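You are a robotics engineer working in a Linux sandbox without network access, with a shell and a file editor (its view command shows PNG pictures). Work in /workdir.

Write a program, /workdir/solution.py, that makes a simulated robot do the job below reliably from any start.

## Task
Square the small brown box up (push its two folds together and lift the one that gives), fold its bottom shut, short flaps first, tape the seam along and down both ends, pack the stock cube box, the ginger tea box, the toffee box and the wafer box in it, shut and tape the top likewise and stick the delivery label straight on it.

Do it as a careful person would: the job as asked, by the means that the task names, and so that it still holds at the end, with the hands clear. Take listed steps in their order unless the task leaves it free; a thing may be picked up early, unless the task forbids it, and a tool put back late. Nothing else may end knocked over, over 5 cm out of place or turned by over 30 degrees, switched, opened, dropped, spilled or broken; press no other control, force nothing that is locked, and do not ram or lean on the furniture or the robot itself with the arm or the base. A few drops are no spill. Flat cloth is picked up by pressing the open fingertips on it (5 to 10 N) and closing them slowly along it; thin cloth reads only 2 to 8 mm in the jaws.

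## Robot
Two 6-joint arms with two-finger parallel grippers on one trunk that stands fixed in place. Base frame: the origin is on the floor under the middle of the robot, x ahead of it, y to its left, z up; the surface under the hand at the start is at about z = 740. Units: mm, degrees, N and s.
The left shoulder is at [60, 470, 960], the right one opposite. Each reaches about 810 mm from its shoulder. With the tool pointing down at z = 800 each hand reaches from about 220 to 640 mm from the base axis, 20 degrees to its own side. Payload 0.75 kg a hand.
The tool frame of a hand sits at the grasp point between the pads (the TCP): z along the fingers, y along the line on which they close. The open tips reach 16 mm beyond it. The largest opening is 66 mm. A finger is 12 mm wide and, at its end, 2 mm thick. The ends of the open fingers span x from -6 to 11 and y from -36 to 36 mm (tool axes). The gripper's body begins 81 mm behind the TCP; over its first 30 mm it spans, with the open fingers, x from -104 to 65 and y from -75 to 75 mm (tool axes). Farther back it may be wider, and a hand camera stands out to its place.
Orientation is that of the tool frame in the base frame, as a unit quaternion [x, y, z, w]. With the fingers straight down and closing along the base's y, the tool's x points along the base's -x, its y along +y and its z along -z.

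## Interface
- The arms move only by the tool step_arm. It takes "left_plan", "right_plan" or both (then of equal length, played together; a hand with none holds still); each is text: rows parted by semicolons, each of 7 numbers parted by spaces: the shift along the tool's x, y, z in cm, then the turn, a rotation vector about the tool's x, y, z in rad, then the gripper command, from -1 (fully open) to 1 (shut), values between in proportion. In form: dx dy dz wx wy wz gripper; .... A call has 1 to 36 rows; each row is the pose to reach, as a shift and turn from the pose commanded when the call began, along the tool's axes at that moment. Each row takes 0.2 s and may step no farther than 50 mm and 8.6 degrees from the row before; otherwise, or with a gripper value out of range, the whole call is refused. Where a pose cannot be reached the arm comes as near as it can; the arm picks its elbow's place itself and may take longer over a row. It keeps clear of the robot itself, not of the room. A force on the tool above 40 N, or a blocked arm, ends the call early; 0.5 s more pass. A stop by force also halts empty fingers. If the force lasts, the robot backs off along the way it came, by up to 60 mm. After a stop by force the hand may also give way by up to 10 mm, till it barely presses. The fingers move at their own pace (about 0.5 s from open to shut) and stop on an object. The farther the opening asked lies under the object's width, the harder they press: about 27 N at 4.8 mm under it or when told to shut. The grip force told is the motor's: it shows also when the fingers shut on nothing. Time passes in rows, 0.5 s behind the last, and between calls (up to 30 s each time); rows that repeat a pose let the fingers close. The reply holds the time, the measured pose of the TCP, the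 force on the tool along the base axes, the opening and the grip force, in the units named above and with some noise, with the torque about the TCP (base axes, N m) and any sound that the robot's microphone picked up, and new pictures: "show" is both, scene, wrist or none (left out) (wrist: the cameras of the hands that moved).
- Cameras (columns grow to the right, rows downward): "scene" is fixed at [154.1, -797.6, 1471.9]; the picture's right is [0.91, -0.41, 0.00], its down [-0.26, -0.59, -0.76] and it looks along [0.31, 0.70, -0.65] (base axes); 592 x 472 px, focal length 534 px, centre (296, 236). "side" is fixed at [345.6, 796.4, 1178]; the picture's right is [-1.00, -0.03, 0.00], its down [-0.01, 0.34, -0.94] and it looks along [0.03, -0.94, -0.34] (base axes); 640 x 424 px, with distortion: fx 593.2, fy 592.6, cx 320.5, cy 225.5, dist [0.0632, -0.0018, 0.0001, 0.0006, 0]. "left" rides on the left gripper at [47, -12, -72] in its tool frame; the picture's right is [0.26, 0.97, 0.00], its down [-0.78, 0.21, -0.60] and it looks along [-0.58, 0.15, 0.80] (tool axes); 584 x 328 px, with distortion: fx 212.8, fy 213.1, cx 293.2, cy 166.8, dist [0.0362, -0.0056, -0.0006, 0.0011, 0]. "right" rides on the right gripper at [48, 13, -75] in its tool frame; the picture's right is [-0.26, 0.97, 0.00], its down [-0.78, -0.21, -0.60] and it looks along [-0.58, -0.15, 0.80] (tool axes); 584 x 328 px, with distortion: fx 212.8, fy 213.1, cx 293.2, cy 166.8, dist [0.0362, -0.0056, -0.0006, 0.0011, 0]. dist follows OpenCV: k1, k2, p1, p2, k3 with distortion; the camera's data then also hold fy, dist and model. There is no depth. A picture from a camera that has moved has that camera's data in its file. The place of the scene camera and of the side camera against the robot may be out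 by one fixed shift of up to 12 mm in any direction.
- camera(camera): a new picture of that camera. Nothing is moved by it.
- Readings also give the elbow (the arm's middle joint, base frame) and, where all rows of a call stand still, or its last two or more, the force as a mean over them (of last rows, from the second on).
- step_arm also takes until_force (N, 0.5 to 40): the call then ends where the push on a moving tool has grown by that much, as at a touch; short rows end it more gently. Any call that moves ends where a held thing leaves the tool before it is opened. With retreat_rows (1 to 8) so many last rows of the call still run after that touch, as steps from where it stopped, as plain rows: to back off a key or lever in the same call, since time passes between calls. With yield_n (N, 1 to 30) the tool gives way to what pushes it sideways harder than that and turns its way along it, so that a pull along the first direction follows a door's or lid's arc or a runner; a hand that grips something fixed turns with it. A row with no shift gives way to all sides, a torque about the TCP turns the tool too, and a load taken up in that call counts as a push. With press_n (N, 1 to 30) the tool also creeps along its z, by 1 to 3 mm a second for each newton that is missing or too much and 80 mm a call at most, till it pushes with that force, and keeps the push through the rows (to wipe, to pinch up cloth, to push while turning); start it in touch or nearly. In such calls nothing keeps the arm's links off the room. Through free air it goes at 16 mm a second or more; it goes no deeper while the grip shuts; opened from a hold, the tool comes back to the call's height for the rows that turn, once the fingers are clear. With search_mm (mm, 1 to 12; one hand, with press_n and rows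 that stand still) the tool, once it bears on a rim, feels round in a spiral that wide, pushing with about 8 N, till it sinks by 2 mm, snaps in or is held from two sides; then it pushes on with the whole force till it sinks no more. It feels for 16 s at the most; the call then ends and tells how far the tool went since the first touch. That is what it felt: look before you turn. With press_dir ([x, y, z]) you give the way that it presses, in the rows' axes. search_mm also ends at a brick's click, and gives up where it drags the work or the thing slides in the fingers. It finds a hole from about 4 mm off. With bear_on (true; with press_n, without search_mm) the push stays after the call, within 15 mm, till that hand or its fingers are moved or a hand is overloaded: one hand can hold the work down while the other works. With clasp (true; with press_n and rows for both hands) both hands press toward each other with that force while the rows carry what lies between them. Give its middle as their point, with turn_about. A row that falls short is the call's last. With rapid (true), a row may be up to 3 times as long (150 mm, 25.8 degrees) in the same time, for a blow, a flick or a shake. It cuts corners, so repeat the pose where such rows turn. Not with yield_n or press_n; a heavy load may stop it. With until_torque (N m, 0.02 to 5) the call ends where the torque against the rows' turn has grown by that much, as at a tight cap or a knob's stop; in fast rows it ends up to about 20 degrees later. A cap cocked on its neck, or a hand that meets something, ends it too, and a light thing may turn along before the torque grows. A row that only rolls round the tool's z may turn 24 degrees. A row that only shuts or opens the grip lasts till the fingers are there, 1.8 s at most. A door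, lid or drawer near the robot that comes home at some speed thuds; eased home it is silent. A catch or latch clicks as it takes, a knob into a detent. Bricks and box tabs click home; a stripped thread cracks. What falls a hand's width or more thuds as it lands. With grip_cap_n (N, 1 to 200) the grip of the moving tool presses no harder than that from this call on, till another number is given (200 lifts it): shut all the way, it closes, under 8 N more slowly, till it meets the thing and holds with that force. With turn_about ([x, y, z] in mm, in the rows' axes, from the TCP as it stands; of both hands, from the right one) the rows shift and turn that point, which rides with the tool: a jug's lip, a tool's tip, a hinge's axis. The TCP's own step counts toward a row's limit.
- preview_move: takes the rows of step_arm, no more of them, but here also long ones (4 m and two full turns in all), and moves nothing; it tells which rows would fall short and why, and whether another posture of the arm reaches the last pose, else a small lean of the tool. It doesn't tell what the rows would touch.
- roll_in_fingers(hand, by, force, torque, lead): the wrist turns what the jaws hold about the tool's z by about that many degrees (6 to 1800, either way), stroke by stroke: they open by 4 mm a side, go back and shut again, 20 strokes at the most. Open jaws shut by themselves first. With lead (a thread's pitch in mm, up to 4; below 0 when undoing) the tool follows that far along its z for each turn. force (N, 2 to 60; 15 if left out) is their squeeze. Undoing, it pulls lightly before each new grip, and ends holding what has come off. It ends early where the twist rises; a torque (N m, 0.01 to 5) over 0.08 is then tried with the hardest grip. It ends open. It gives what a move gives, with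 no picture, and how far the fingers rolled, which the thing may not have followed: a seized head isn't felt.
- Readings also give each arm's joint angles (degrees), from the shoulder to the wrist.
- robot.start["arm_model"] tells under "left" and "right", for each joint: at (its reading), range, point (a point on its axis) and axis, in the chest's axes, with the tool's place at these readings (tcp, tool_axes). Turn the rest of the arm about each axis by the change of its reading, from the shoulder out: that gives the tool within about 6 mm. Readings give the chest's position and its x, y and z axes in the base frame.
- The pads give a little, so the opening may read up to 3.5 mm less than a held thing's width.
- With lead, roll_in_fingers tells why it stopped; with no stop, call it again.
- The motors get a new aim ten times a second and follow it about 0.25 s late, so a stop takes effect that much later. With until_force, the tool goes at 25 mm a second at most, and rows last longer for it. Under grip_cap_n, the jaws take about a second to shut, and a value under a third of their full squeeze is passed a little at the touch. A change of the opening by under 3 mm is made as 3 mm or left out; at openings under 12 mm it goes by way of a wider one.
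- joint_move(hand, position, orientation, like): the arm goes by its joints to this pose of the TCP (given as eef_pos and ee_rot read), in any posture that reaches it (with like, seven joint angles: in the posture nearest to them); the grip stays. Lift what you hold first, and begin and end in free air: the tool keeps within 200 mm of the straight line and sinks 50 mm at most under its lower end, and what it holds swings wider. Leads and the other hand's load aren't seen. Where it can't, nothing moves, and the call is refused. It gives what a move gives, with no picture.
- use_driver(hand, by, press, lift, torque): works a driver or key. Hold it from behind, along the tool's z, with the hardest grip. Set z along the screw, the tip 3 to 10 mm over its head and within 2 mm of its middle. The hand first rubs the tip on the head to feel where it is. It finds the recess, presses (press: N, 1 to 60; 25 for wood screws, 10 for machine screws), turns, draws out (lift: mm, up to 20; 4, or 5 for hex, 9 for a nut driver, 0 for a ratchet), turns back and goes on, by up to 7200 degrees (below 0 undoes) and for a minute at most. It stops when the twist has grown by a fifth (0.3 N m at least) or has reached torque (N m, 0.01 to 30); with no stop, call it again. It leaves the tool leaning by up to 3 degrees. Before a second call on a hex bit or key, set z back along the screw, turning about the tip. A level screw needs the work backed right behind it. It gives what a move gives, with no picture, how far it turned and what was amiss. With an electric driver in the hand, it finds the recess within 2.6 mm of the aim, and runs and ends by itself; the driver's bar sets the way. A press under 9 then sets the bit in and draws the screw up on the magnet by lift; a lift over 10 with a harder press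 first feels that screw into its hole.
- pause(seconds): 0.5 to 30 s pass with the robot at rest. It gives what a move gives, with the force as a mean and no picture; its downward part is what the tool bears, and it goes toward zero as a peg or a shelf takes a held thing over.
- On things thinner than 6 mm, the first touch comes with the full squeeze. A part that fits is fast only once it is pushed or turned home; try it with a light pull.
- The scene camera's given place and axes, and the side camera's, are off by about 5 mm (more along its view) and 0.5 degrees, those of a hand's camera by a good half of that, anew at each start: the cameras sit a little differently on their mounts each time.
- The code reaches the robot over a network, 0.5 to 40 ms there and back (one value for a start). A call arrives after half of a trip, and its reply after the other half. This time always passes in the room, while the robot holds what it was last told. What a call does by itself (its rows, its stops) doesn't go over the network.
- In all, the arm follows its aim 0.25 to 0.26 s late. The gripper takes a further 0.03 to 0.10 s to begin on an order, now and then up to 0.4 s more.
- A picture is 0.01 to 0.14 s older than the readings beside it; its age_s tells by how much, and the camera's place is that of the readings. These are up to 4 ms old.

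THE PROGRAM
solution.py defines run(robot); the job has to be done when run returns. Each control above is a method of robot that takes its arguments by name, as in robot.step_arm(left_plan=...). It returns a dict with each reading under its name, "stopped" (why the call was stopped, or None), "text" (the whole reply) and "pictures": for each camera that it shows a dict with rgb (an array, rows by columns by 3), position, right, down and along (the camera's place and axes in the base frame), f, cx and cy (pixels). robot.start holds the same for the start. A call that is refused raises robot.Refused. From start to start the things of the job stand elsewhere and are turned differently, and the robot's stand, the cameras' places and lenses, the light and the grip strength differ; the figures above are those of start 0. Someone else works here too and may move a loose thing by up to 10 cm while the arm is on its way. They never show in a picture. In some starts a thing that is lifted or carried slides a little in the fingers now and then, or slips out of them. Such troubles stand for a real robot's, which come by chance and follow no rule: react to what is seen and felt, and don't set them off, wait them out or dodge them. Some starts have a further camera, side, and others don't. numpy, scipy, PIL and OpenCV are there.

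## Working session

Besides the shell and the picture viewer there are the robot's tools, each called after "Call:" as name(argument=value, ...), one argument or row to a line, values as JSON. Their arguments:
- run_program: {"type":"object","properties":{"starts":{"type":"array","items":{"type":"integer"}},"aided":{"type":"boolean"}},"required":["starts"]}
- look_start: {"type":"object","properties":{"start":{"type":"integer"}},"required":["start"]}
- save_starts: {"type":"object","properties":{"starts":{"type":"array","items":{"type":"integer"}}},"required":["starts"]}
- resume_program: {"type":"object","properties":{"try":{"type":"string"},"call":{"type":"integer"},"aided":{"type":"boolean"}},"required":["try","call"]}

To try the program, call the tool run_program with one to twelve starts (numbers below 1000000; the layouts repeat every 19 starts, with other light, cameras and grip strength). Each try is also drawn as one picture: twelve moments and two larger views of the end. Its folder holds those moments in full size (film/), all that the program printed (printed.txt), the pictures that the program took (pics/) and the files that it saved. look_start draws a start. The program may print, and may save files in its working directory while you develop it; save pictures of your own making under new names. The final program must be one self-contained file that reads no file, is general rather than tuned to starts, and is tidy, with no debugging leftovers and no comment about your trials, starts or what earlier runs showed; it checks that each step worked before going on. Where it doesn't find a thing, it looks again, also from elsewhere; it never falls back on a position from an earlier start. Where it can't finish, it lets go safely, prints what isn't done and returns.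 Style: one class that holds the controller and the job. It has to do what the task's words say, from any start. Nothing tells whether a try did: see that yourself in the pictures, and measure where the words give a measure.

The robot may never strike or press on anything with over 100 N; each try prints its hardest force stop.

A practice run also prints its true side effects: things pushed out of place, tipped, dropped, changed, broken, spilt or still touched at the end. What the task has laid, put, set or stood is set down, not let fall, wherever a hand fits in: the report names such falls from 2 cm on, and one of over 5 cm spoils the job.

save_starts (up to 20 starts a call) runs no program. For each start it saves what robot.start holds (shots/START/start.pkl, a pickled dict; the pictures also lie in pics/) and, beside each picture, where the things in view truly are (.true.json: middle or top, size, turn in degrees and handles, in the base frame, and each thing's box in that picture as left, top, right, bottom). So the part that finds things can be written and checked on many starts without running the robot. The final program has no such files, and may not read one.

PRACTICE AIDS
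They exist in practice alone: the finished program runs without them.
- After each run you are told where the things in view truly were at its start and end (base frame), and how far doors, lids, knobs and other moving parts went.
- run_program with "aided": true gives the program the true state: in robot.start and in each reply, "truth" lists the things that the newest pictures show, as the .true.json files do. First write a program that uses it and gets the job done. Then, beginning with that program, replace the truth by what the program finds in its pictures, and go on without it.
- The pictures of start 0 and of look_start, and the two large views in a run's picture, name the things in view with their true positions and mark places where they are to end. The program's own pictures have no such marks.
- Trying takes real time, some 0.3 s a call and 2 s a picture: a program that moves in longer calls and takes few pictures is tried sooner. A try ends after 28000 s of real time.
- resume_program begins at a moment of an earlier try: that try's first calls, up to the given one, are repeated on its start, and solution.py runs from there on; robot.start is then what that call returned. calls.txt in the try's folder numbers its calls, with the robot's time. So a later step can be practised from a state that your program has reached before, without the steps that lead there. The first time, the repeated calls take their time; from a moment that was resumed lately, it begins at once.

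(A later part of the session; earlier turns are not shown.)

Call:
run_program(
  starts=[278,279,280,281,282,283,284,285,286,287,288,289],
)

```text
start 278: the program ran to its end; ended at 1287 s after 460 calls; force stops 0; side effects: none; picture: runs/116_start278/film.png
truly, at the start (base frame, mm): small brown box middle [375.0, -162.0, 742.0], turned -86.0 degrees; stock cube box middle [292.0, -3.0, 755.0], turned 175.0 degrees; small brown box inside top [331.0, -165.0, 818.0], turned -86.0 degrees; ginger tea box middle [338.0, 165.0, 760.0], turned -4.0 degrees; toffee box middle [424.0, 55.0, 756.0], turned 36.0 degrees; wafer box middle [282.0, 277.0, 759.0], turned 164.0 degrees; delivery label middle [543.0, 120.0, 815.0], turned -65.0 degrees; small brown box left wall middle [373.0, -127.0, 748.0], turned to 2.0 degrees (shut 90.0, open 0.0); small brown box left bottom flap middle [288.0, -133.0, 748.0], turned to 0.0 degrees (shut 90.0, open 0.0); small brown box front bottom flap middle [286.0, -168.0, 742.0], turned to 0.0 degrees (shut 90.0, open 0.0); small brown box left top flap middle [457.0, -121.0, 748.0], turned to 0.0 degrees (shut 90.0, open 0.0); small brown box front top flap middle [464.0, -155.0, 742.0], turned to 0.0 degrees (shut 90.0, open 0.0); small brown box back wall middle [386.0, -311.0, 751.0], turned to 178.0 degrees (shut 90.0, open 0.0); small brown box back bottom flap middle [297.0, -317.0, 751.0], turned to 0.0 degrees (shut 90.0, open 0.0); small brown box back top flap middle [474.0, -305.0, 751.0], turned to 0.0 degrees (shut 90.0, open 0.0); small brown box right wall middle [388.0, -346.0, 744.0], turned to 2.0 degrees (shut 90.0, open 0.0)
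truly, at the end (base frame, mm): small brown box middle [405.0, -61.0, 792.0], turned -34.0 degrees; stock cube box middle [341.0, -62.0, 762.0], turned -35.0 degrees; small brown box inside top [362.0, -125.0, 748.0], turned -34.0 degrees; ginger tea box middle [435.0, -118.0, 767.0], turned 143.0 degrees; toffee box middle [297.0, -133.0, 763.0], turned 148.0 degrees; wafer box middle [384.0, -187.0, 766.0], turned -35.0 degrees; delivery label middle [373.0, -97.0, 845.0], turned -122.0 degrees; red tape gun middle [406.0, -523.0, 769.0], turned 8.0 degrees; small brown box back top flap middle [341.0, -158.0, 843.0], turned to 90.2 degrees (shut 90.0, open 0.0); small brown box back wall middle [320.0, -189.0, 792.0], turned to 90.6 degrees (shut 90.0, open 0.0); small brown box right wall middle [455.0, -188.0, 792.0], turned to 89.4 degrees (shut 90.0, open 0.0)
truly, parts that move: small brown box left wall turns from 90 (shut) to 0 (open) degrees: 2 at the start, 2 to 89.5 on the way, 89.4 at the end; small brown box left bottom flap turns from 90 (shut) to 0 (open) degrees: 0 at the start, 0 to 124.4 on the way, 89.7 at the end; small brown box front bottom flap turns from 90 (shut) to 0 (open) degrees: 0 at the start, -1.5 to 90.3 on the way, 90 at the end; small brown box left top flap turns from 90 (shut) to 0 (open) degrees: 0 at the start, 0 to 118.8 on the way, 90 at the end; small brown box front top flap turns from 90 (shut) to 0 (open) degrees: 0 at the start, -24.9 to 90.3 on the way, 90.3 at the end; small brown box back wall turns from 90 (shut) to 0 (open) degrees: 178 at the start, 90.5 to 178 on the way, 90.6 at the end; small brown box back bottom flap turns from 90 (shut) to 0 (open) degrees: 0 at the start, -9.8 to 90.3 on the way, 90 at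 the end; small brown box back top flap turns from 90 (shut) to 0 (open) degrees: 0 at the start, -25.2 to 90.3 on the way, 90.2 at the end
The box is packed, taped and labelled.

start 279: the program ran to its end; ended at 1379 s after 492 calls; force stops 0; side effects: none; picture: runs/116_start279/film.png
truly, at the start (base frame, mm): small brown box middle [414.0, -236.0, 742.0], turned -106.0 degrees; stock cube box middle [299.0, -31.0, 755.0], turned -13.0 degrees; small brown box inside top [371.0, -224.0, 818.0], turned -106.0 degrees; ginger tea box middle [273.0, 90.0, 760.0], turned 53.0 degrees; toffee box middle [449.0, -19.0, 756.0], turned 66.0 degrees; wafer box middle [518.0, 146.0, 759.0], turned -11.0 degrees; delivery label middle [596.0, 19.0, 815.0], turned -91.0 degrees; small brown box back top flap middle [457.0, -405.0, 751.0], turned to 0.0 degrees (shut 90.0, open 0.0); small brown box back wall middle [372.0, -380.0, 751.0], turned to 178.0 degrees (shut 90.0, open 0.0); small brown box right top flap middle [444.0, -437.0, 744.0], turned to -0.0 degrees (shut 90.0, open 0.0); small brown box right wall middle [362.0, -414.0, 744.0], turned to 2.0 degrees (shut 90.0, open 0.0); small brown box left bottom flap middle [342.0, -179.0, 748.0], turned to 0.0 degrees (shut 90.0, open 0.0); small brown box front top flap middle [499.0, -261.0, 742.0], turned to 0.0 degrees (shut 90.0, open 0.0); small brown box back bottom flap middle [287.0, -355.0, 751.0], turned to 0.0 degrees (shut 90.0, open 0.0); small brown box left top flap middle [505.0, -226.0, 748.0], turned to 0.0 degrees (shut 90.0, open 0.0); label feeder middle [622.0, 19.0, 777.0], turned -91.0 degrees
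truly, at the end (base frame, mm): small brown box middle [395.0, -64.0, 792.0], turned -30.0 degrees; stock cube box middle [332.0, -68.0, 762.0], turned -30.0 degrees; small brown box inside top [356.0, -130.0, 748.0], turned -30.0 degrees; ginger tea box middle [373.0, -196.0, 767.0], turned -29.0 degrees; toffee box middle [293.0, -139.0, 763.0], turned 150.0 degrees; wafer box middle [413.0, -121.0, 766.0], turned -27.0 degrees; delivery label middle [368.0, -108.0, 845.0], turned -120.0 degrees; small brown box back top flap middle [336.0, -163.0, 843.0], turned to 90.2 degrees (shut 90.0, open 0.0); red tape gun middle [394.0, -662.0, 769.0], turned 21.0 degrees; small brown box back wall middle [317.0, -196.0, 792.0], turned to 90.0 degrees (shut 90.0, open 0.0); small brown box right top flap middle [420.0, -167.0, 839.0], turned to 90.0 degrees (shut 90.0, open 0.0); small brown box right wall middle [453.0, -187.0, 792.0], turned to 90.0 degrees (shut 90.0, open 0.0); small brown box left top flap middle [292.0, -93.0, 839.0], turned to 90.0 degrees (shut 90.0, open 0.0); small brown box front top flap middle [376.0, -97.0, 843.0], turned to 90.3 degrees (shut 90.0, open 0.0)
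truly, parts that move: small brown box back top flap turns from 90 (shut) to 0 (open) degrees: 0 at the start, -26.5 to 90.3 on the way, 90.2 at the end; small brown box back wall turns from 90 (shut) to 0 (open) degrees: 178 at the start, 89.9 to 178 on the way, 90 at the end; small brown box right top flap turns from 90 (shut) to 0 (open) degrees: -0 at the start, -0 to 126.4 on the way, 90 at the end; small brown box right wall turns from 90 (shut) to 0 (open) degrees: 2 at the start, 2 to 90.1 on the way, 90 at the end; small brown box left bottom flap turns from 90 (shut) to 0 (open) degrees: 0 at the start, 0 to 125.3 on the way, 89.7 at the end; small brown box front top flap turns from 90 (shut) to 0 (open) degrees: 0 at the start, -25.1 to 90.3 on the way, 90.3 at the end; small brown box back bottom flap turns from 90 (shut) to 0 (open) degrees: 0 at the start, -9.9 to 90.3 on the way, 90 at the end; small brown box left top flap turns from 90 (shut) to 0 (open) degrees: 0 at the start, 0 to 122.9 on the way, 90 at the end
The box is packed, taped and labelled.

start 280: the program ran to its end; ended at 1384 s after 506 calls; force stops 0; side effects: none; picture: runs/116_start280/film.png
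truly, at the start (base frame, mm): small brown box middle [390.0, -75.0, 742.0], turned -90.0 degrees; stock cube box middle [315.0, 94.0, 755.0], turned -118.0 degrees; small brown box inside top [345.0, -75.0, 818.0], turned -90.0 degrees; ginger tea box middle [398.0, 232.0, 760.0], turned 8.0 degrees; toffee box middle [455.0, 147.0, 756.0], turned -86.0 degrees; wafer box middle [436.0, 321.0, 759.0], turned 7.0 degrees; delivery label middle [545.0, 180.0, 815.0], turned -90.0 degrees; label feeder middle [571.0, 180.0, 777.0], turned -90.0 degrees; small brown box left bottom flap middle [305.0, -40.0, 748.0], turned to 0.0 degrees (shut 90.0, open 0.0); small brown box front bottom flap middle [301.0, -75.0, 742.0], turned to 0.0 degrees (shut 90.0, open 0.0); small brown box left wall middle [390.0, -40.0, 748.0], turned to 2.0 degrees (shut 90.0, open 0.0); small brown box back bottom flap middle [301.0, -225.0, 751.0], turned to 0.0 degrees (shut 90.0, open 0.0); small brown box back wall middle [390.0, -225.0, 751.0], turned to 178.0 degrees (shut 90.0, open 0.0); small brown box left top flap middle [475.0, -40.0, 748.0], turned to 0.0 degrees (shut 90.0, open 0.0); small brown box front top flap middle [479.0, -75.0, 742.0], turned to 0.0 degrees (shut 90.0, open 0.0); small brown box right bottom flap middle [305.0, -260.0, 744.0], turned to -0.0 degrees (shut 90.0, open 0.0)
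truly, at the end (base frame, mm): small brown box middle [394.0, -46.0, 792.0], turned -32.0 degrees; stock cube box middle [334.0, -50.0, 762.0], turned -34.0 degrees; small brown box inside top [353.0, -111.0, 748.0], turned -32.0 degrees; ginger tea box middle [421.0, -100.0, 767.0], turned -36.0 degrees; toffee box middle [290.0, -120.0, 763.0], turned -33.0 degrees; wafer box middle [377.0, -172.0, 766.0], turned 148.0 degrees; delivery label middle [364.0, -89.0, 845.0], turned -123.0 degrees; red tape gun middle [413.0, -488.0, 769.0], turned 9.0 degrees; small brown box back top flap middle [333.0, -144.0, 843.0], turned to 90.2 degrees (shut 90.0, open 0.0); small brown box back wall middle [313.0, -177.0, 792.0], turned to 90.1 degrees (shut 90.0, open 0.0); small brown box right top flap middle [416.0, -151.0, 839.0], turned to 89.9 degrees (shut 90.0, open 0.0); small brown box right wall middle [448.0, -171.0, 792.0], turned to 89.9 degrees (shut 90.0, open 0.0)
truly, parts that move: small brown box left bottom flap turns from 90 (shut) to 0 (open) degrees: 0 at the start, 0 to 122.8 on the way, 89.7 at the end; small brown box front bottom flap turns from 90 (shut) to 0 (open) degrees: 0 at the start, -1.2 to 90.3 on the way, 90 at the end; small brown box left wall turns from 90 (shut) to 0 (open) degrees: 2 at the start, 2 to 93.1 on the way, 89.9 at the end; small brown box back bottom flap turns from 90 (shut) to 0 (open) degrees: 0 at the start, -10.5 to 90.3 on the way, 90 at the end; small brown box back wall turns from 90 (shut) to 0 (open) degrees: 178 at the start, 86.9 to 178 on the way, 90.1 at the end; small brown box left top flap turns from 90 (shut) to 0 (open) degrees: 0 at the start, 0 to 116.1 on the way, 89.9 at the end; small brown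 box front top flap turns from 90 (shut) to 0 (open) degrees: 0 at the start, -19.7 to 90.3 on the way, 90.3 at the end; small brown box right bottom flap turns from 90 (shut) to 0 (open) degrees: -0 at the start, -0 to 125.7 on the way, 89.7 at the end
Could not shut and tape its bottom: a move was stopped in row 36 (right hand): the held thing left the tool; the commanded pose is now the measured one.
Could not pack 4 of the goods: a move was stopped in row 5 (left hand): the held thing left the tool; the commanded pose is now the measured one.
The box is packed, taped and labelled.

start 281: the program ran to its end; ended at 1410 s after 531 calls; force stops 0; side effects: none; picture: runs/116_start281/film.png
truly, at the start (base frame, mm): small brown box middle [270.0, -191.0, 742.0], turned -76.0 degrees; stock cube box middle [253.0, 12.0, 755.0], turned 117.0 degrees; small brown box inside top [227.0, -202.0, 818.0], turned -76.0 degrees; ginger tea box middle [280.0, 212.0, 760.0], turned -116.0 degrees; toffee box middle [389.0, -7.0, 756.0], turned -14.0 degrees; wafer box middle [370.0, 105.0, 759.0], turned -82.0 degrees; delivery label middle [529.0, -11.0, 815.0], turned -86.0 degrees; small brown box back top flap middle [392.0, -315.0, 751.0], turned to 0.0 degrees (shut 90.0, open 0.0); small brown box back wall middle [306.0, -337.0, 751.0], turned to 178.0 degrees (shut 90.0, open 0.0); small brown box right top flap middle [397.0, -350.0, 744.0], turned to -0.0 degrees (shut 90.0, open 0.0); small brown box right wall middle [314.0, -371.0, 744.0], turned to 2.0 degrees (shut 90.0, open 0.0); small brown box back bottom flap middle [220.0, -358.0, 751.0], turned to 0.0 degrees (shut 90.0, open 0.0); small brown box right bottom flap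 middle [232.0, -391.0, 744.0], turned to -0.0 degrees (shut 90.0, open 0.0); small brown box front top flap middle [356.0, -170.0, 742.0], turned to 0.0 degrees (shut 90.0, open 0.0); small brown box left top flap middle [344.0, -137.0, 748.0], turned to 0.0 degrees (shut 90.0, open 0.0); small brown box left wall middle [262.0, -157.0, 748.0], turned to 2.0 degrees (shut 90.0, open 0.0)
truly, at the end (base frame, mm): small brown box middle [304.0, -146.0, 792.0], turned -3.0 degrees; stock cube box middle [247.0, -179.0, 762.0], turned -2.0 degrees; small brown box inside top [301.0, -223.0, 748.0], turned -3.0 degrees; ginger tea box middle [352.0, -192.0, 767.0], turned -5.0 degrees; toffee box middle [248.0, -262.0, 763.0], turned 177.0 degrees; wafer box middle [355.0, -267.0, 766.0], turned -3.0 degrees; delivery label middle [301.0, -189.0, 845.0], turned -92.0 degrees; small brown box back top flap middle [300.0, -262.0, 843.0], turned to 90.2 degrees (shut 90.0, open 0.0); small brown box back wall middle [298.0, -300.0, 792.0], turned to 90.3 degrees (shut 90.0, open 0.0); small brown box right top flap middle [375.0, -226.0, 839.0], turned to 90.0 degrees (shut 90.0, open 0.0); small brown box left top flap middle [228.0, -220.0, 839.0], turned to 90.0 degrees (shut 90.0, open 0.0); red tape gun middle [413.0, -549.0, 769.0], turned 19.0 degrees; small brown box front top flap middle [303.0, -184.0, 843.0], turned to 90.3 degrees (shut 90.0, open 0.0); small brown box right wall middle [413.0, -228.0, 792.0], turned to 89.7 degrees (shut 90.0, open 0.0); small brown box left wall middle [190.0, -218.0, 792.0], turned to 89.7 degrees (shut 90.0, open 0.0); small brown box back bottom flap middle [300.0, -262.0, 742.0], turned to 90.0 degrees (shut 90.0, open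 0.0)
truly, parts that move: small brown box back top flap turns from 90 (shut) to 0 (open) degrees: 0 at the start, -25.7 to 90.3 on the way, 90.2 at the end; small brown box back wall turns from 90 (shut) to 0 (open) degrees: 178 at the start, 86.4 to 178 on the way, 90.3 at the end; small brown box right top flap turns from 90 (shut) to 0 (open) degrees: -0 at the start, -0 to 124.1 on the way, 90 at the end; small brown box right wall turns from 90 (shut) to 0 (open) degrees: 2 at the start, 2 to 93.6 on the way, 89.7 at the end; small brown box back bottom flap turns from 90 (shut) to 0 (open) degrees: 0 at the start, -6.2 to 90.3 on the way, 90 at the end; small brown box right bottom flap turns from 90 (shut) to 0 (open) degrees: -0 at the start, -0 to 141 on the way, 89.7 at the end; small brown box front top flap turns from 90 (shut) to 0 (open) degrees: 0 at the start, -26.1 to 90.3 on the way, 90.3 at the end; small brown box left top flap turns from 90 (shut) to 0 (open) degrees: 0 at the start, 0 to 121.6 on the way, 90 at the end
The box is packed, taped and labelled.

start 282: the program ran to its end; ended at 1463 s after 528 calls; force stops 0; side effects: none; picture: runs/116_start282/film.png
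truly, at the start (base frame, mm): small brown box middle [385.0, -172.0, 742.0], turned -81.0 degrees; stock cube box middle [573.0, -48.0, 755.0], turned -34.0 degrees; small brown box inside top [341.0, -179.0, 818.0], turned -81.0 degrees; ginger tea box middle [416.0, 97.0, 760.0], turned -3.0 degrees; toffee box middle [485.0, 173.0, 756.0], turned -11.0 degrees; wafer box middle [441.0, 8.0, 759.0], turned 174.0 degrees; delivery label middle [642.0, 94.0, 815.0], turned -89.0 degrees; small brown box back wall middle [408.0, -320.0, 751.0], turned to 178.0 degrees (shut 90.0, open 0.0); small brown box front bottom flap middle [297.0, -186.0, 742.0], turned to 0.0 degrees (shut 90.0, open 0.0); small brown box left wall middle [379.0, -137.0, 748.0], turned to 2.0 degrees (shut 90.0, open 0.0); small brown box left bottom flap middle [295.0, -151.0, 748.0], turned to 0.0 degrees (shut 90.0, open 0.0); small brown box back bottom flap middle [321.0, -334.0, 751.0], turned to 0.0 degrees (shut 90.0, open 0.0); small brown box right wall middle [414.0, -355.0, 744.0], turned to 2.0 degrees (shut 90.0, open 0.0); small brown box right bottom flap middle [330.0, -368.0, 744.0], turned to -0.0 degrees (shut 90.0, open 0.0); small brown box left top flap middle [463.0, -124.0, 748.0], turned to 0.0 degrees (shut 90.0, open 0.0); small brown box front top flap middle [472.0, -158.0, 742.0], turned to 0.0 degrees (shut 90.0, open 0.0)
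truly, at the end (base frame, mm): small brown box middle [437.0, -45.0, 792.0], turned -32.0 degrees; stock cube box middle [373.0, -49.0, 762.0], turned 148.0 degrees; small brown box inside top [397.0, -111.0, 748.0], turned -32.0 degrees; ginger tea box middle [417.0, -178.0, 767.0], turned 151.0 degrees; toffee box middle [330.0, -116.0, 763.0], turned -31.0 degrees; wafer box middle [464.0, -108.0, 766.0], turned -29.0 degrees; delivery label middle [408.0, -86.0, 845.0], turned -122.0 degrees; small brown box back top flap middle [377.0, -144.0, 843.0], turned to 90.2 degrees (shut 90.0, open 0.0); small brown box back wall middle [357.0, -177.0, 792.0], turned to 90.2 degrees (shut 90.0, open 0.0); small brown box right top flap middle [460.0, -150.0, 839.0], turned to 90.0 degrees (shut 90.0, open 0.0); small brown box right wall middle [493.0, -170.0, 792.0], turned to 89.8 degrees (shut 90.0, open 0.0); small brown box left top flap middle [335.0, -72.0, 839.0], turned to 90.0 degrees (shut 90.0, open 0.0)
truly, parts that move: small brown box back wall turns from 90 (shut) to 0 (open) degrees: 178 at the start, 90.2 to 178 on the way, 90.2 at the end; small brown box front bottom flap turns from 90 (shut) to 0 (open) degrees: 0 at the start, -1.4 to 90.3 on the way, 90 at the end; small brown box left wall turns from 90 (shut) to 0 (open) degrees: 2 at the start, 2 to 89.8 on the way, 89.8 at the end; small brown box left bottom flap turns from 90 (shut) to 0 (open) degrees: 0 at the start, 0 to 125.9 on the way, 89.7 at the end; small brown box back bottom flap turns from 90 (shut) to 0 (open) degrees: 0 at the start, -8 to 90.3 on the way, 90 at the end; small brown box right wall turns from 90 (shut) to 0 (open) degrees: 2 at the start, 2 to 89.8 on the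 way, 89.8 at the end; small brown box right bottom flap turns from 90 (shut) to 0 (open) degrees: -0 at the start, -0 to 124.2 on the way, 89.7 at the end; small brown box left top flap turns from 90 (shut) to 0 (open) degrees: 0 at the start, 0 to 125.4 on the way, 90 at the end
The box is packed, taped and labelled.

start 283: the program ran to its end; ended at 1468 s after 546 calls; force stops 0; side effects: none; picture: runs/116_start283/film.png
truly, at the start (base frame, mm): small brown box middle [460.0, -143.0, 742.0], turned -124.0 degrees; stock cube box middle [283.0, -21.0, 755.0], turned 27.0 degrees; small brown box inside top [423.0, -118.0, 818.0], turned -124.0 degrees; ginger tea box middle [271.0, 144.0, 760.0], turned -119.0 degrees; toffee box middle [459.0, 93.0, 756.0], turned 177.0 degrees; wafer box middle [428.0, 205.0, 759.0], turned 154.0 degrees; delivery label middle [566.0, 138.0, 815.0], turned -107.0 degrees; small brown box back bottom flap middle [303.0, -217.0, 751.0], turned to 0.0 degrees (shut 90.0, open 0.0); small brown box right bottom flap middle [287.0, -249.0, 744.0], turned to -0.0 degrees (shut 90.0, open 0.0); small brown box back wall middle [377.0, -267.0, 751.0], turned to 178.0 degrees (shut 90.0, open 0.0); small brown box front bottom flap middle [387.0, -93.0, 742.0], turned to 0.0 degrees (shut 90.0, open 0.0); small brown box right wall middle [357.0, -296.0, 744.0], turned to 2.0 degrees (shut 90.0, open 0.0); small brown box left bottom flap middle [410.0, -66.0, 748.0], turned to 0.0 degrees (shut 90.0, open 0.0); small brown box left wall middle [480.0, -113.0, 748.0], turned to 2.0 degrees (shut 90.0, open 0.0); small brown box back top flap middle [451.0, -317.0, 751.0], turned to 0.0 degrees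 (shut 90.0, open 0.0); small brown box right top flap middle [428.0, -344.0, 744.0], turned to -0.0 degrees (shut 90.0, open 0.0)
truly, at the end (base frame, mm): small brown box middle [397.0, -51.0, 792.0], turned -35.0 degrees; stock cube box middle [332.0, -48.0, 762.0], turned -36.0 degrees; small brown box inside top [353.0, -114.0, 748.0], turned -35.0 degrees; ginger tea box middle [421.0, -103.0, 767.0], turned 144.0 degrees; toffee box middle [284.0, -114.0, 763.0], turned 146.0 degrees; wafer box middle [376.0, -179.0, 766.0], turned 144.0 degrees; delivery label middle [367.0, -93.0, 845.0], turned -125.0 degrees; small brown box back top flap middle [331.0, -146.0, 843.0], turned to 90.2 degrees (shut 90.0, open 0.0); red tape gun middle [503.0, -496.0, 769.0], turned 22.0 degrees; small brown box right top flap middle [413.0, -157.0, 839.0], turned to 90.0 degrees (shut 90.0, open 0.0); small brown box back wall middle [309.0, -177.0, 792.0], turned to 90.1 degrees (shut 90.0, open 0.0); small brown box right wall middle [444.0, -179.0, 792.0], turned to 89.9 degrees (shut 90.0, open 0.0); small brown box front top flap middle [375.0, -83.0, 843.0], turned to 90.3 degrees (shut 90.0, open 0.0); small brown box left top flap middle [292.0, -72.0, 839.0], turned to 90.0 degrees (shut 90.0, open 0.0)
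truly, parts that move: small brown box back bottom flap turns from 90 (shut) to 0 (open) degrees: 0 at the start, -10.3 to 90.3 on the way, 90 at the end; small brown box right bottom flap turns from 90 (shut) to 0 (open) degrees: -0 at the start, -0 to 124 on the way, 89.7 at the end; small brown box back wall turns from 90 (shut) to 0 (open) degrees: 178 at the start, 87.4 to 178 on the way, 90.1 at the end; small brown box front bottom flap turns from 90 (shut) to 0 (open) degrees: 0 at the start, -1.3 to 90.3 on the way, 90 at the end; small brown box right wall turns from 90 (shut) to 0 (open) degrees: 2 at the start, 2 to 92.6 on the way, 89.9 at the end; small brown box left bottom flap turns from 90 (shut) to 0 (open) degrees: 0 at the start, 0 to 122.9 on the way, 89.7 at the end; small brown box left wall turns from 90 (shut) to 0 (open) degrees: 2 at the start, 2 to 92.6 on the way, 89.9 at the end; small brown box back top flap turns from 90 (shut) to 0 (open) degrees: 0 at the start, -24.2 to 90.3 on the way, 90.2 at the end
The box is packed, taped and labelled.

start 284: the program ran to its end; ended at 1314 s after 481 calls; force stops 0; side effects: none; picture: runs/116_start284/film.png
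truly, at the start (base frame, mm): small brown box middle [398.0, -169.0, 742.0], turned -91.0 degrees; stock cube box middle [330.0, 8.0, 755.0], turned -89.0 degrees; small brown box inside top [353.0, -168.0, 818.0], turned -91.0 degrees; ginger tea box middle [351.0, 223.0, 760.0], turned -37.0 degrees; toffee box middle [477.0, 22.0, 756.0], turned 29.0 degrees; wafer box middle [470.0, 142.0, 759.0], turned 71.0 degrees; delivery label middle [614.0, 124.0, 815.0], turned -114.0 degrees; small brown box back wall middle [394.0, -319.0, 751.0], turned to 178.0 degrees (shut 90.0, open 0.0); small brown box left wall middle [398.0, -134.0, 748.0], turned to 2.0 degrees (shut 90.0, open 0.0); small brown box back bottom flap middle [306.0, -317.0, 751.0], turned to 0.0 degrees (shut 90.0, open 0.0); small brown box front bottom flap middle [309.0, -167.0, 742.0], turned to 0.0 degrees (shut 90.0, open 0.0); small brown box back top flap middle [483.0, -321.0, 751.0], turned to 0.0 degrees (shut 90.0, open 0.0); small brown box left bottom flap middle [313.0, -132.0, 748.0], turned to 0.0 degrees (shut 90.0, open 0.0); small brown box right wall middle [394.0, -355.0, 744.0], turned to 2.0 degrees (shut 90.0, open 0.0); small brown box front top flap middle [486.0, -171.0, 742.0], turned to 0.0 degrees (shut 90.0, open 0.0); small brown box left top flap middle [483.0, -136.0, 748.0], turned to 0.0 degrees (shut 90.0, open 0.0)
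truly, at the end (base frame, mm): small brown box middle [410.0, -58.0, 792.0], turned -38.0 degrees; stock cube box middle [349.0, -53.0, 762.0], turned 141.0 degrees; small brown box inside top [363.0, -118.0, 748.0], turned -38.0 degrees; ginger tea box middle [378.0, -186.0, 767.0], turned -31.0 degrees; toffee box middle [299.0, -121.0, 763.0], turned 143.0 degrees; wafer box middle [428.0, -119.0, 766.0], turned 143.0 degrees; delivery label middle [379.0, -95.0, 845.0], turned -127.0 degrees; red tape gun middle [468.0, -557.0, 769.0], turned 29.0 degrees; small brown box back top flap middle [340.0, -149.0, 843.0], turned to 90.2 degrees (shut 90.0, open 0.0); small brown box back wall middle [316.0, -179.0, 792.0], turned to 90.2 degrees (shut 90.0, open 0.0); small brown box right wall middle [452.0, -187.0, 792.0], turned to 89.8 degrees (shut 90.0, open 0.0); small brown box front top flap middle [387.0, -88.0, 843.0], turned to 90.3 degrees (shut 90.0, open 0.0)
truly, parts that move: small brown box back wall turns from 90 (shut) to 0 (open) degrees: 178 at the start, 88.7 to 178 on the way, 90.2 at the end; small brown box left wall turns from 90 (shut) to 0 (open) degrees: 2 at the start, 2 to 91.3 on the way, 89.8 at the end; small brown box back bottom flap turns from 90 (shut) to 0 (open) degrees: 0 at the start, -10.9 to 90.3 on the way, 90 at the end; small brown box front bottom flap turns from 90 (shut) to 0 (open) degrees: 0 at the start, -1.2 to 90.3 on the way, 90 at the end; small brown box back top flap turns from 90 (shut) to 0 (open) degrees: 0 at the start, -25 to 90.3 on the way, 90.2 at the end; small brown box left bottom flap turns from 90 (shut) to 0 (open) degrees: 0 at the start, 0 to 126 on the way, 89.7 at the end; small brown box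 right wall turns from 90 (shut) to 0 (open) degrees: 2 at the start, 2 to 91.3 on the way, 89.8 at the end; small brown box front top flap turns from 90 (shut) to 0 (open) degrees: 0 at the start, -24 to 90.3 on the way, 90.3 at the end
Could not stick the label on: the feeder is not to be seen.
The box is packed, taped and labelled.

start 285: the program ran to its end; ended at 1368 s after 504 calls; force stops 0; side effects: none; picture: runs/116_start285/film.png
truly, at the start (base frame, mm): small brown box middle [446.0, -216.0, 742.0], turned -52.0 degrees; stock cube box middle [340.0, 80.0, 755.0], turned -7.0 degrees; small brown box inside top [411.0, -243.0, 818.0], turned -52.0 degrees; ginger tea box middle [362.0, 188.0, 760.0], turned -79.0 degrees; toffee box middle [470.0, 8.0, 756.0], turned 137.0 degrees; wafer box middle [443.0, 196.0, 759.0], turned -95.0 degrees; delivery label middle [559.0, 233.0, 815.0], turned -60.0 degrees; small brown box left bottom flap middle [357.0, -240.0, 748.0], turned to 0.0 degrees (shut 90.0, open 0.0); small brown box left wall middle [425.0, -188.0, 748.0], turned to 2.0 degrees (shut 90.0, open 0.0); small brown box front bottom flap middle [376.0, -270.0, 742.0], turned to 0.0 degrees (shut 90.0, open 0.0); small brown box left top flap middle [492.0, -136.0, 748.0], turned to 0.0 degrees (shut 90.0, open 0.0); small brown box front top flap middle [516.0, -161.0, 742.0], turned to 0.0 degrees (shut 90.0, open 0.0); label feeder middle [582.0, 246.0, 777.0], turned -60.0 degrees; small brown box back bottom flap middle [468.0, -389.0, 751.0], turned to 0.0 degrees (shut 90.0, open 0.0); small brown box back wall middle [538.0, -334.0, 751.0], turned to 178.0 degrees (shut 90.0, open 0.0); small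 brown box back top flap middle [608.0, -280.0, 751.0], turned to 0.0 degrees (shut 90.0, open 0.0)
truly, at the end (base frame, mm): small brown box middle [404.0, -45.0, 792.0], turned -32.0 degrees; stock cube box middle [337.0, -46.0, 762.0], turned -31.0 degrees; small brown box inside top [364.0, -110.0, 748.0], turned -32.0 degrees; ginger tea box middle [390.0, -177.0, 767.0], turned -28.0 degrees; toffee box middle [301.0, -118.0, 763.0], turned -32.0 degrees; wafer box middle [431.0, -106.0, 766.0], turned -30.0 degrees; delivery label middle [377.0, -83.0, 845.0], turned -123.0 degrees; small brown box back top flap middle [344.0, -144.0, 843.0], turned to 90.2 degrees (shut 90.0, open 0.0); red tape gun middle [489.0, -571.0, 769.0], turned 16.0 degrees; small brown box back wall middle [324.0, -176.0, 792.0], turned to 90.1 degrees (shut 90.0, open 0.0); small brown box right top flap middle [427.0, -149.0, 839.0], turned to 90.0 degrees (shut 90.0, open 0.0); small brown box right wall middle [459.0, -169.0, 792.0], turned to 89.9 degrees (shut 90.0, open 0.0)
truly, parts that move: small brown box left bottom flap turns from 90 (shut) to 0 (open) degrees: 0 at the start, 0 to 127.9 on the way, 89.7 at the end; small brown box left wall turns from 90 (shut) to 0 (open) degrees: 2 at the start, 2 to 90.3 on the way, 89.9 at the end; small brown box front bottom flap turns from 90 (shut) to 0 (open) degrees: 0 at the start, -1.5 to 90.3 on the way, 90 at the end; small brown box left top flap turns from 90 (shut) to 0 (open) degrees: 0 at the start, 0 to 125.9 on the way, 90 at the end; small brown box front top flap turns from 90 (shut) to 0 (open) degrees: 0 at the start, -25.1 to 90.3 on the way, 90.3 at the end; small brown box back bottom flap turns from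 90 (shut) to 0 (open) degrees: 0 at the start, -10.5 to 90.3 on the way, 90 at the end; small brown box back wall turns from 90 (shut) to 0 (open) degrees: 178 at the start, 89.8 to 178 on the way, 90.1 at the end; small brown box back top flap turns from 90 (shut) to 0 (open) degrees: 0 at the start, -24.7 to 90.3 on the way, 90.2 at the end
The box is packed, taped and labelled.

start 286: the program ran to its end; ended at 1394 s after 496 calls; force stops 0; side effects: none; picture: runs/116_start286/film.png
truly, at the start (base frame, mm): small brown box middle [368.0, -128.0, 742.0], turned -64.0 degrees; stock cube box middle [301.0, 81.0, 755.0], turned 11.0 degrees; small brown box inside top [327.0, -147.0, 818.0], turned -64.0 degrees; ginger tea box middle [289.0, 215.0, 760.0], turned 27.0 degrees; toffee box middle [429.0, 60.0, 756.0], turned 164.0 degrees; wafer box middle [425.0, 203.0, 759.0], turned 168.0 degrees; delivery label middle [573.0, 167.0, 815.0], turned -78.0 degrees; label feeder middle [598.0, 172.0, 777.0], turned -78.0 degrees; small brown box back wall middle [432.0, -263.0, 751.0], turned to 178.0 degrees (shut 90.0, open 0.0); small brown box back bottom flap middle [352.0, -302.0, 751.0], turned to 0.0 degrees (shut 90.0, open 0.0); small brown box front bottom flap middle [288.0, -166.0, 742.0], turned to 0.0 degrees (shut 90.0, open 0.0); small brown box left top flap middle [429.0, -60.0, 748.0], turned to 0.0 degrees (shut 90.0, open 0.0); small brown box left wall middle [352.0, -96.0, 748.0], turned to 2.0 degrees (shut 90.0, open 0.0); small brown box left bottom flap middle [276.0, -133.0, 748.0], turned to 0.0 degrees (shut 90.0, open 0.0); small brown box right wall middle [448.0, -295.0, 744.0], turned to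 2.0 degrees (shut 90.0, open 0.0); small brown box right bottom flap middle [371.0, -332.0, 744.0], turned to -0.0 degrees (shut 90.0, open 0.0)
truly, at the end (base frame, mm): small brown box middle [411.0, -52.0, 792.0], turned -37.0 degrees; stock cube box middle [340.0, -48.0, 762.0], turned 146.0 degrees; small brown box inside top [365.0, -114.0, 748.0], turned -37.0 degrees; ginger tea box middle [377.0, -178.0, 767.0], turned 150.0 degrees; toffee box middle [299.0, -116.0, 763.0], turned 142.0 degrees; wafer box middle [427.0, -114.0, 766.0], turned -36.0 degrees; delivery label middle [377.0, -95.0, 845.0], turned -128.0 degrees; red tape gun middle [445.0, -520.0, 769.0], turned 26.0 degrees; small brown box back top flap middle [342.0, -145.0, 843.0], turned to 90.2 degrees (shut 90.0, open 0.0); small brown box right top flap middle [424.0, -158.0, 839.0], turned to 90.0 degrees (shut 90.0, open 0.0); small brown box back wall middle [319.0, -175.0, 792.0], turned to 90.0 degrees (shut 90.0, open 0.0); small brown box right wall middle [455.0, -181.0, 792.0], turned to 90.0 degrees (shut 90.0, open 0.0); small brown box front top flap middle [388.0, -83.0, 843.0], turned to 90.3 degrees (shut 90.0, open 0.0)
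truly, parts that move: small brown box back wall turns from 90 (shut) to 0 (open) degrees: 178 at the start, 86.5 to 178 on the way, 90 at the end; small brown box back bottom flap turns from 90 (shut) to 0 (open) degrees: 0 at the start, -9.2 to 90.3 on the way, 90 at the end; small brown box front bottom flap turns from 90 (shut) to 0 (open) degrees: 0 at the start, -0.8 to 90.3 on the way, 90 at the end; small brown box left top flap turns from 90 (shut) to 0 (open) degrees: 0 at the start, 0 to 126.8 on the way, 90 at the end; small brown box left wall turns from 90 (shut) to 0 (open) degrees: 2 at the start, 2 to 93.5 on the way, 90 at the end; small brown box left bottom flap turns from 90 (shut) to 0 (open) degrees: 0 at the start, 0 to 126.7 on the way, 89.7 at the end; small brown box right wall turns from 90 (shut) to 0 (open) degrees: 2 at the start, 2 to 93.5 on the way, 90 at the end; small brown box right bottom flap turns from 90 (shut) to 0 (open) degrees: -0 at the start, -0 to 131.8 on the way, 89.7 at the end
The box is packed, taped and labelled.

start 287: the program ran to its end; ended at 1429 s after 540 calls; force stops 0; side effects: none; picture: runs/116_start287/film.png
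truly, at the start (base frame, mm): small brown box middle [386.0, -202.0, 742.0], turned -112.0 degrees; stock cube box middle [398.0, -23.0, 755.0], turned -160.0 degrees; small brown box inside top [344.0, -186.0, 818.0], turned -112.0 degrees; ginger tea box middle [384.0, 144.0, 760.0], turned -175.0 degrees; toffee box middle [347.0, 271.0, 756.0], turned 96.0 degrees; wafer box middle [610.0, -57.0, 759.0], turned -71.0 degrees; delivery label middle [572.0, 94.0, 815.0], turned -84.0 degrees; small brown box back wall middle [330.0, -341.0, 751.0], turned to 178.0 degrees (shut 90.0, open 0.0); small brown box left wall middle [399.0, -170.0, 748.0], turned to 2.0 degrees (shut 90.0, open 0.0); small brown box front top flap middle [468.0, -235.0, 742.0], turned to 0.0 degrees (shut 90.0, open 0.0); small brown box back top flap middle [412.0, -374.0, 751.0], turned to 0.0 degrees (shut 90.0, open 0.0); small brown box left top flap middle [478.0, -201.0, 748.0], turned to 0.0 degrees (shut 90.0, open 0.0); small brown box left bottom flap middle [320.0, -138.0, 748.0], turned to 0.0 degrees (shut 90.0, open 0.0); small brown box front bottom flap middle [303.0, -169.0, 742.0], turned to 0.0 degrees (shut 90.0, open 0.0); small brown box back bottom flap middle [247.0, -308.0, 751.0], turned to 0.0 degrees (shut 90.0, open 0.0); label feeder middle [598.0, 97.0, 777.0], turned -84.0 degrees
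truly, at the end (base frame, mm): small brown box middle [400.0, -51.0, 792.0], turned -34.0 degrees; stock cube box middle [337.0, -48.0, 762.0], turned 145.0 degrees; small brown box inside top [356.0, -115.0, 748.0], turned -34.0 degrees; ginger tea box middle [419.0, -114.0, 767.0], turned 147.0 degrees; toffee box middle [292.0, -120.0, 763.0], turned -33.0 degrees; wafer box middle [378.0, -178.0, 766.0], turned 145.0 degrees; delivery label middle [375.0, -87.0, 845.0], turned -125.0 degrees; red tape gun middle [404.0, -600.0, 769.0], turned 3.0 degrees; small brown box back top flap middle [335.0, -147.0, 843.0], turned to 90.2 degrees (shut 90.0, open 0.0); small brown box back wall middle [313.0, -178.0, 792.0], turned to 90.2 degrees (shut 90.0, open 0.0); small brown box right top flap middle [417.0, -156.0, 839.0], turned to 90.0 degrees (shut 90.0, open 0.0); small brown box right wall middle [449.0, -178.0, 792.0], turned to 89.8 degrees (shut 90.0, open 0.0)
truly, parts that move: small brown box back wall turns from 90 (shut) to 0 (open) degrees: 178 at the start, 90.2 to 178 on the way, 90.2 at the end; small brown box left wall turns from 90 (shut) to 0 (open) degrees: 2 at the start, 2 to 89.8 on the way, 89.8 at the end; small brown box front top flap turns from 90 (shut) to 0 (open) degrees: 0 at the start, -24.6 to 90.3 on the way, 90.3 at the end; small brown box back top flap turns from 90 (shut) to 0 (open) degrees: 0 at the start, -25.4 to 90.3 on the way, 90.2 at the end; small brown box left top flap turns from 90 (shut) to 0 (open) degrees: 0 at the start, 0 to 118 on the way, 90 at the end; small brown box left bottom flap turns from 90 (shut) to 0 (open) degrees: 0 at the start, 0 to 121.3 on the way, 89.7 at the end; small brown box front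 bottom flap turns from 90 (shut) to 0 (open) degrees: 0 at the start, -1.5 to 90.3 on the way, 90 at the end; small brown box back bottom flap turns from 90 (shut) to 0 (open) degrees: 0 at the start, -10.6 to 90.3 on the way, 90 at the end
The box is packed, taped and labelled.

start 288: the program ran to its end; ended at 1345 s after 482 calls; force stops 0; side effects: none; picture: runs/116_start288/film.png
truly, at the start (base frame, mm): small brown box middle [356.0, -117.0, 742.0], turned -97.0 degrees; stock cube box middle [529.0, 57.0, 755.0], turned 93.0 degrees; small brown box inside top [312.0, -111.0, 818.0], turned -97.0 degrees; ginger tea box middle [285.0, 196.0, 760.0], turned 4.0 degrees; toffee box middle [396.0, 128.0, 756.0], turned -12.0 degrees; wafer box middle [391.0, 269.0, 759.0], turned -67.0 degrees; delivery label middle [520.0, 202.0, 815.0], turned -76.0 degrees; label feeder middle [545.0, 208.0, 777.0], turned -76.0 degrees; small brown box left wall middle [361.0, -82.0, 748.0], turned to 2.0 degrees (shut 90.0, open 0.0); small brown box left bottom flap middle [277.0, -71.0, 748.0], turned to 0.0 degrees (shut 90.0, open 0.0); small brown box front bottom flap middle [268.0, -106.0, 742.0], turned to 0.0 degrees (shut 90.0, open 0.0); small brown box left top flap middle [445.0, -93.0, 748.0], turned to 0.0 degrees (shut 90.0, open 0.0); small brown box front top flap middle [444.0, -129.0, 742.0], turned to 0.0 degrees (shut 90.0, open 0.0); small brown box back wall middle [337.0, -266.0, 751.0], turned to 178.0 degrees (shut 90.0, open 0.0); small brown box back bottom flap middle [249.0, -254.0, 751.0], turned to 0.0 degrees (shut 90.0, open 0.0); small brown box back top flap middle [425.0, -277.0, 751.0], turned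 to 0.0 degrees (shut 90.0, open 0.0)
truly, at the end (base frame, mm): small brown box middle [401.0, -66.0, 792.0], turned -34.0 degrees; stock cube box middle [338.0, -70.0, 762.0], turned 146.0 degrees; small brown box inside top [359.0, -130.0, 748.0], turned -34.0 degrees; ginger tea box middle [379.0, -199.0, 767.0], turned 148.0 degrees; toffee box middle [295.0, -138.0, 763.0], turned -33.0 degrees; wafer box middle [416.0, -125.0, 766.0], turned -32.0 degrees; delivery label middle [370.0, -106.0, 845.0], turned -123.0 degrees; red tape gun middle [419.0, -506.0, 769.0], turned 18.0 degrees; small brown box back top flap middle [337.0, -163.0, 843.0], turned to 90.2 degrees (shut 90.0, open 0.0); small brown box back wall middle [316.0, -195.0, 792.0], turned to 90.2 degrees (shut 90.0, open 0.0); small brown box right top flap middle [420.0, -171.0, 839.0], turned to 90.0 degrees (shut 90.0, open 0.0); small brown box right wall middle [452.0, -193.0, 792.0], turned to 89.8 degrees (shut 90.0, open 0.0); small brown box front top flap middle [380.0, -98.0, 843.0], turned to 90.3 degrees (shut 90.0, open 0.0); small brown box left top flap middle [297.0, -90.0, 839.0], turned to 90.0 degrees (shut 90.0, open 0.0)
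truly, parts that move: small brown box left wall turns from 90 (shut) to 0 (open) degrees: 2 at the start, 2 to 93 on the way, 89.8 at the end; small brown box left bottom flap turns from 90 (shut) to 0 (open) degrees: 0 at the start, 0 to 124.2 on the way, 89.7 at the end; small brown box front bottom flap turns from 90 (shut) to 0 (open) degrees: 0 at the start, -1.5 to 90.3 on the way, 90 at the end; small brown box left top flap turns from 90 (shut) to 0 (open) degrees: 0 at the start, 0 to 123.3 on the way, 90 at the end; small brown box front top flap turns from 90 (shut) to 0 (open) degrees: 0 at the start, -22 to 90.3 on the way, 90.3 at the end; small brown box back wall turns from 90 (shut) to 0 (open) degrees: 178 at the start, 87 to 178 on the way, 90.2 at the end; small brown box back bottom flap turns from 90 (shut) to 0 (open) degrees: 0 at the start, -11.7 to 90.3 on the way, 90 at the end; small brown box back top flap turns from 90 (shut) to 0 (open) degrees: 0 at the start, -25.6 to 90.3 on the way, 90.2 at the end
The box is packed, taped and labelled.

start 289: the program ran to its end; ended at 1429 s after 518 calls; force stops 0; side effects: none; picture: runs/116_start289/film.png
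truly, at the start (base frame, mm): small brown box middle [401.0, -155.0, 742.0], turned -88.0 degrees; stock cube box middle [257.0, 144.0, 755.0], turned -22.0 degrees; small brown box inside top [356.0, -157.0, 818.0], turned -88.0 degrees; ginger tea box middle [259.0, 260.0, 760.0], turned 14.0 degrees; toffee box middle [431.0, 62.0, 756.0], turned 32.0 degrees; wafer box middle [412.0, 204.0, 759.0], turned -18.0 degrees; delivery label middle [546.0, 127.0, 815.0], turned -71.0 degrees; small brown box back wall middle [407.0, -305.0, 751.0], turned to 178.0 degrees (shut 90.0, open 0.0); small brown box back top flap middle [496.0, -302.0, 751.0], turned to 0.0 degrees (shut 90.0, open 0.0); small brown box back bottom flap middle [318.0, -309.0, 751.0], turned to 0.0 degrees (shut 90.0, open 0.0); small brown box front top flap middle [490.0, -152.0, 742.0], turned to 0.0 degrees (shut 90.0, open 0.0); small brown box left wall middle [399.0, -120.0, 748.0], turned to 2.0 degrees (shut 90.0, open 0.0); small brown box left top flap middle [484.0, -117.0, 748.0], turned to 0.0 degrees (shut 90.0, open 0.0); small brown box right bottom flap middle [323.0, -344.0, 744.0], turned to -0.0 degrees (shut 90.0, open 0.0); small brown box front bottom flap middle [312.0, -159.0, 742.0], turned to 0.0 degrees (shut 90.0, open 0.0); small brown box left bottom flap middle [315.0, -124.0, 748.0], turned to 0.0 degrees (shut 90.0, open 0.0)
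truly, at the end (base frame, mm): small brown box middle [391.0, -57.0, 792.0], turned -38.0 degrees; stock cube box middle [327.0, -52.0, 762.0], turned 142.0 degrees; small brown box inside top [344.0, -118.0, 748.0], turned -38.0 degrees; ginger tea box middle [416.0, -115.0, 767.0], turned -41.0 degrees; toffee box middle [280.0, -119.0, 763.0], turned 142.0 degrees; wafer box middle [364.0, -183.0, 766.0], turned 141.0 degrees; delivery label middle [363.0, -91.0, 846.0], turned -128.0 degrees; red tape gun middle [418.0, -493.0, 769.0], turned 0.0 degrees; small brown box back top flap middle [321.0, -149.0, 843.0], turned to 90.2 degrees (shut 90.0, open 0.0); small brown box back wall middle [297.0, -179.0, 792.0], turned to 90.5 degrees (shut 90.0, open 0.0); small brown box right wall middle [432.0, -187.0, 792.0], turned to 89.5 degrees (shut 90.0, open 0.0); small brown box front top flap middle [367.0, -87.0, 843.0], turned to 90.2 degrees (shut 90.0, open 0.0)
truly, parts that move: small brown box back wall turns from 90 (shut) to 0 (open) degrees: 178 at the start, 89.7 to 178 on the way, 90.5 at the end; small brown box back top flap turns from 90 (shut) to 0 (open) degrees: 0 at the start, -23.9 to 90.3 on the way, 90.2 at the end; small brown box back bottom flap turns from 90 (shut) to 0 (open) degrees: 0 at the start, -10.5 to 90.3 on the way, 90 at the end; small brown box front top flap turns from 90 (shut) to 0 (open) degrees: 0 at the start, -20.8 to 90.3 on the way, 90.2 at the end; small brown box left wall turns from 90 (shut) to 0 (open) degrees: 2 at the start, 2 to 90.3 on the way, 89.5 at the end; small brown box left top flap turns from 90 (shut) to 0 (open) degrees: 0 at the start, 0 to 115.9 on the way, 89.9 at the end; small brown box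 right bottom flap turns from 90 (shut) to 0 (open) degrees: -0 at the start, -0 to 122 on the way, 89.7 at the end; small brown box front bottom flap turns from 90 (shut) to 0 (open) degrees: 0 at the start, -1.5 to 90.3 on the way, 90 at the end
Could not find the things: a move was stopped in row 20 (left hand): the arm was blocked; the commanded pose is now the measured one.
The box is packed, taped and labelled.
```

```bash
cd /workdir; python3 tools/tapesheet.py 116
```

```text
(no output)
```

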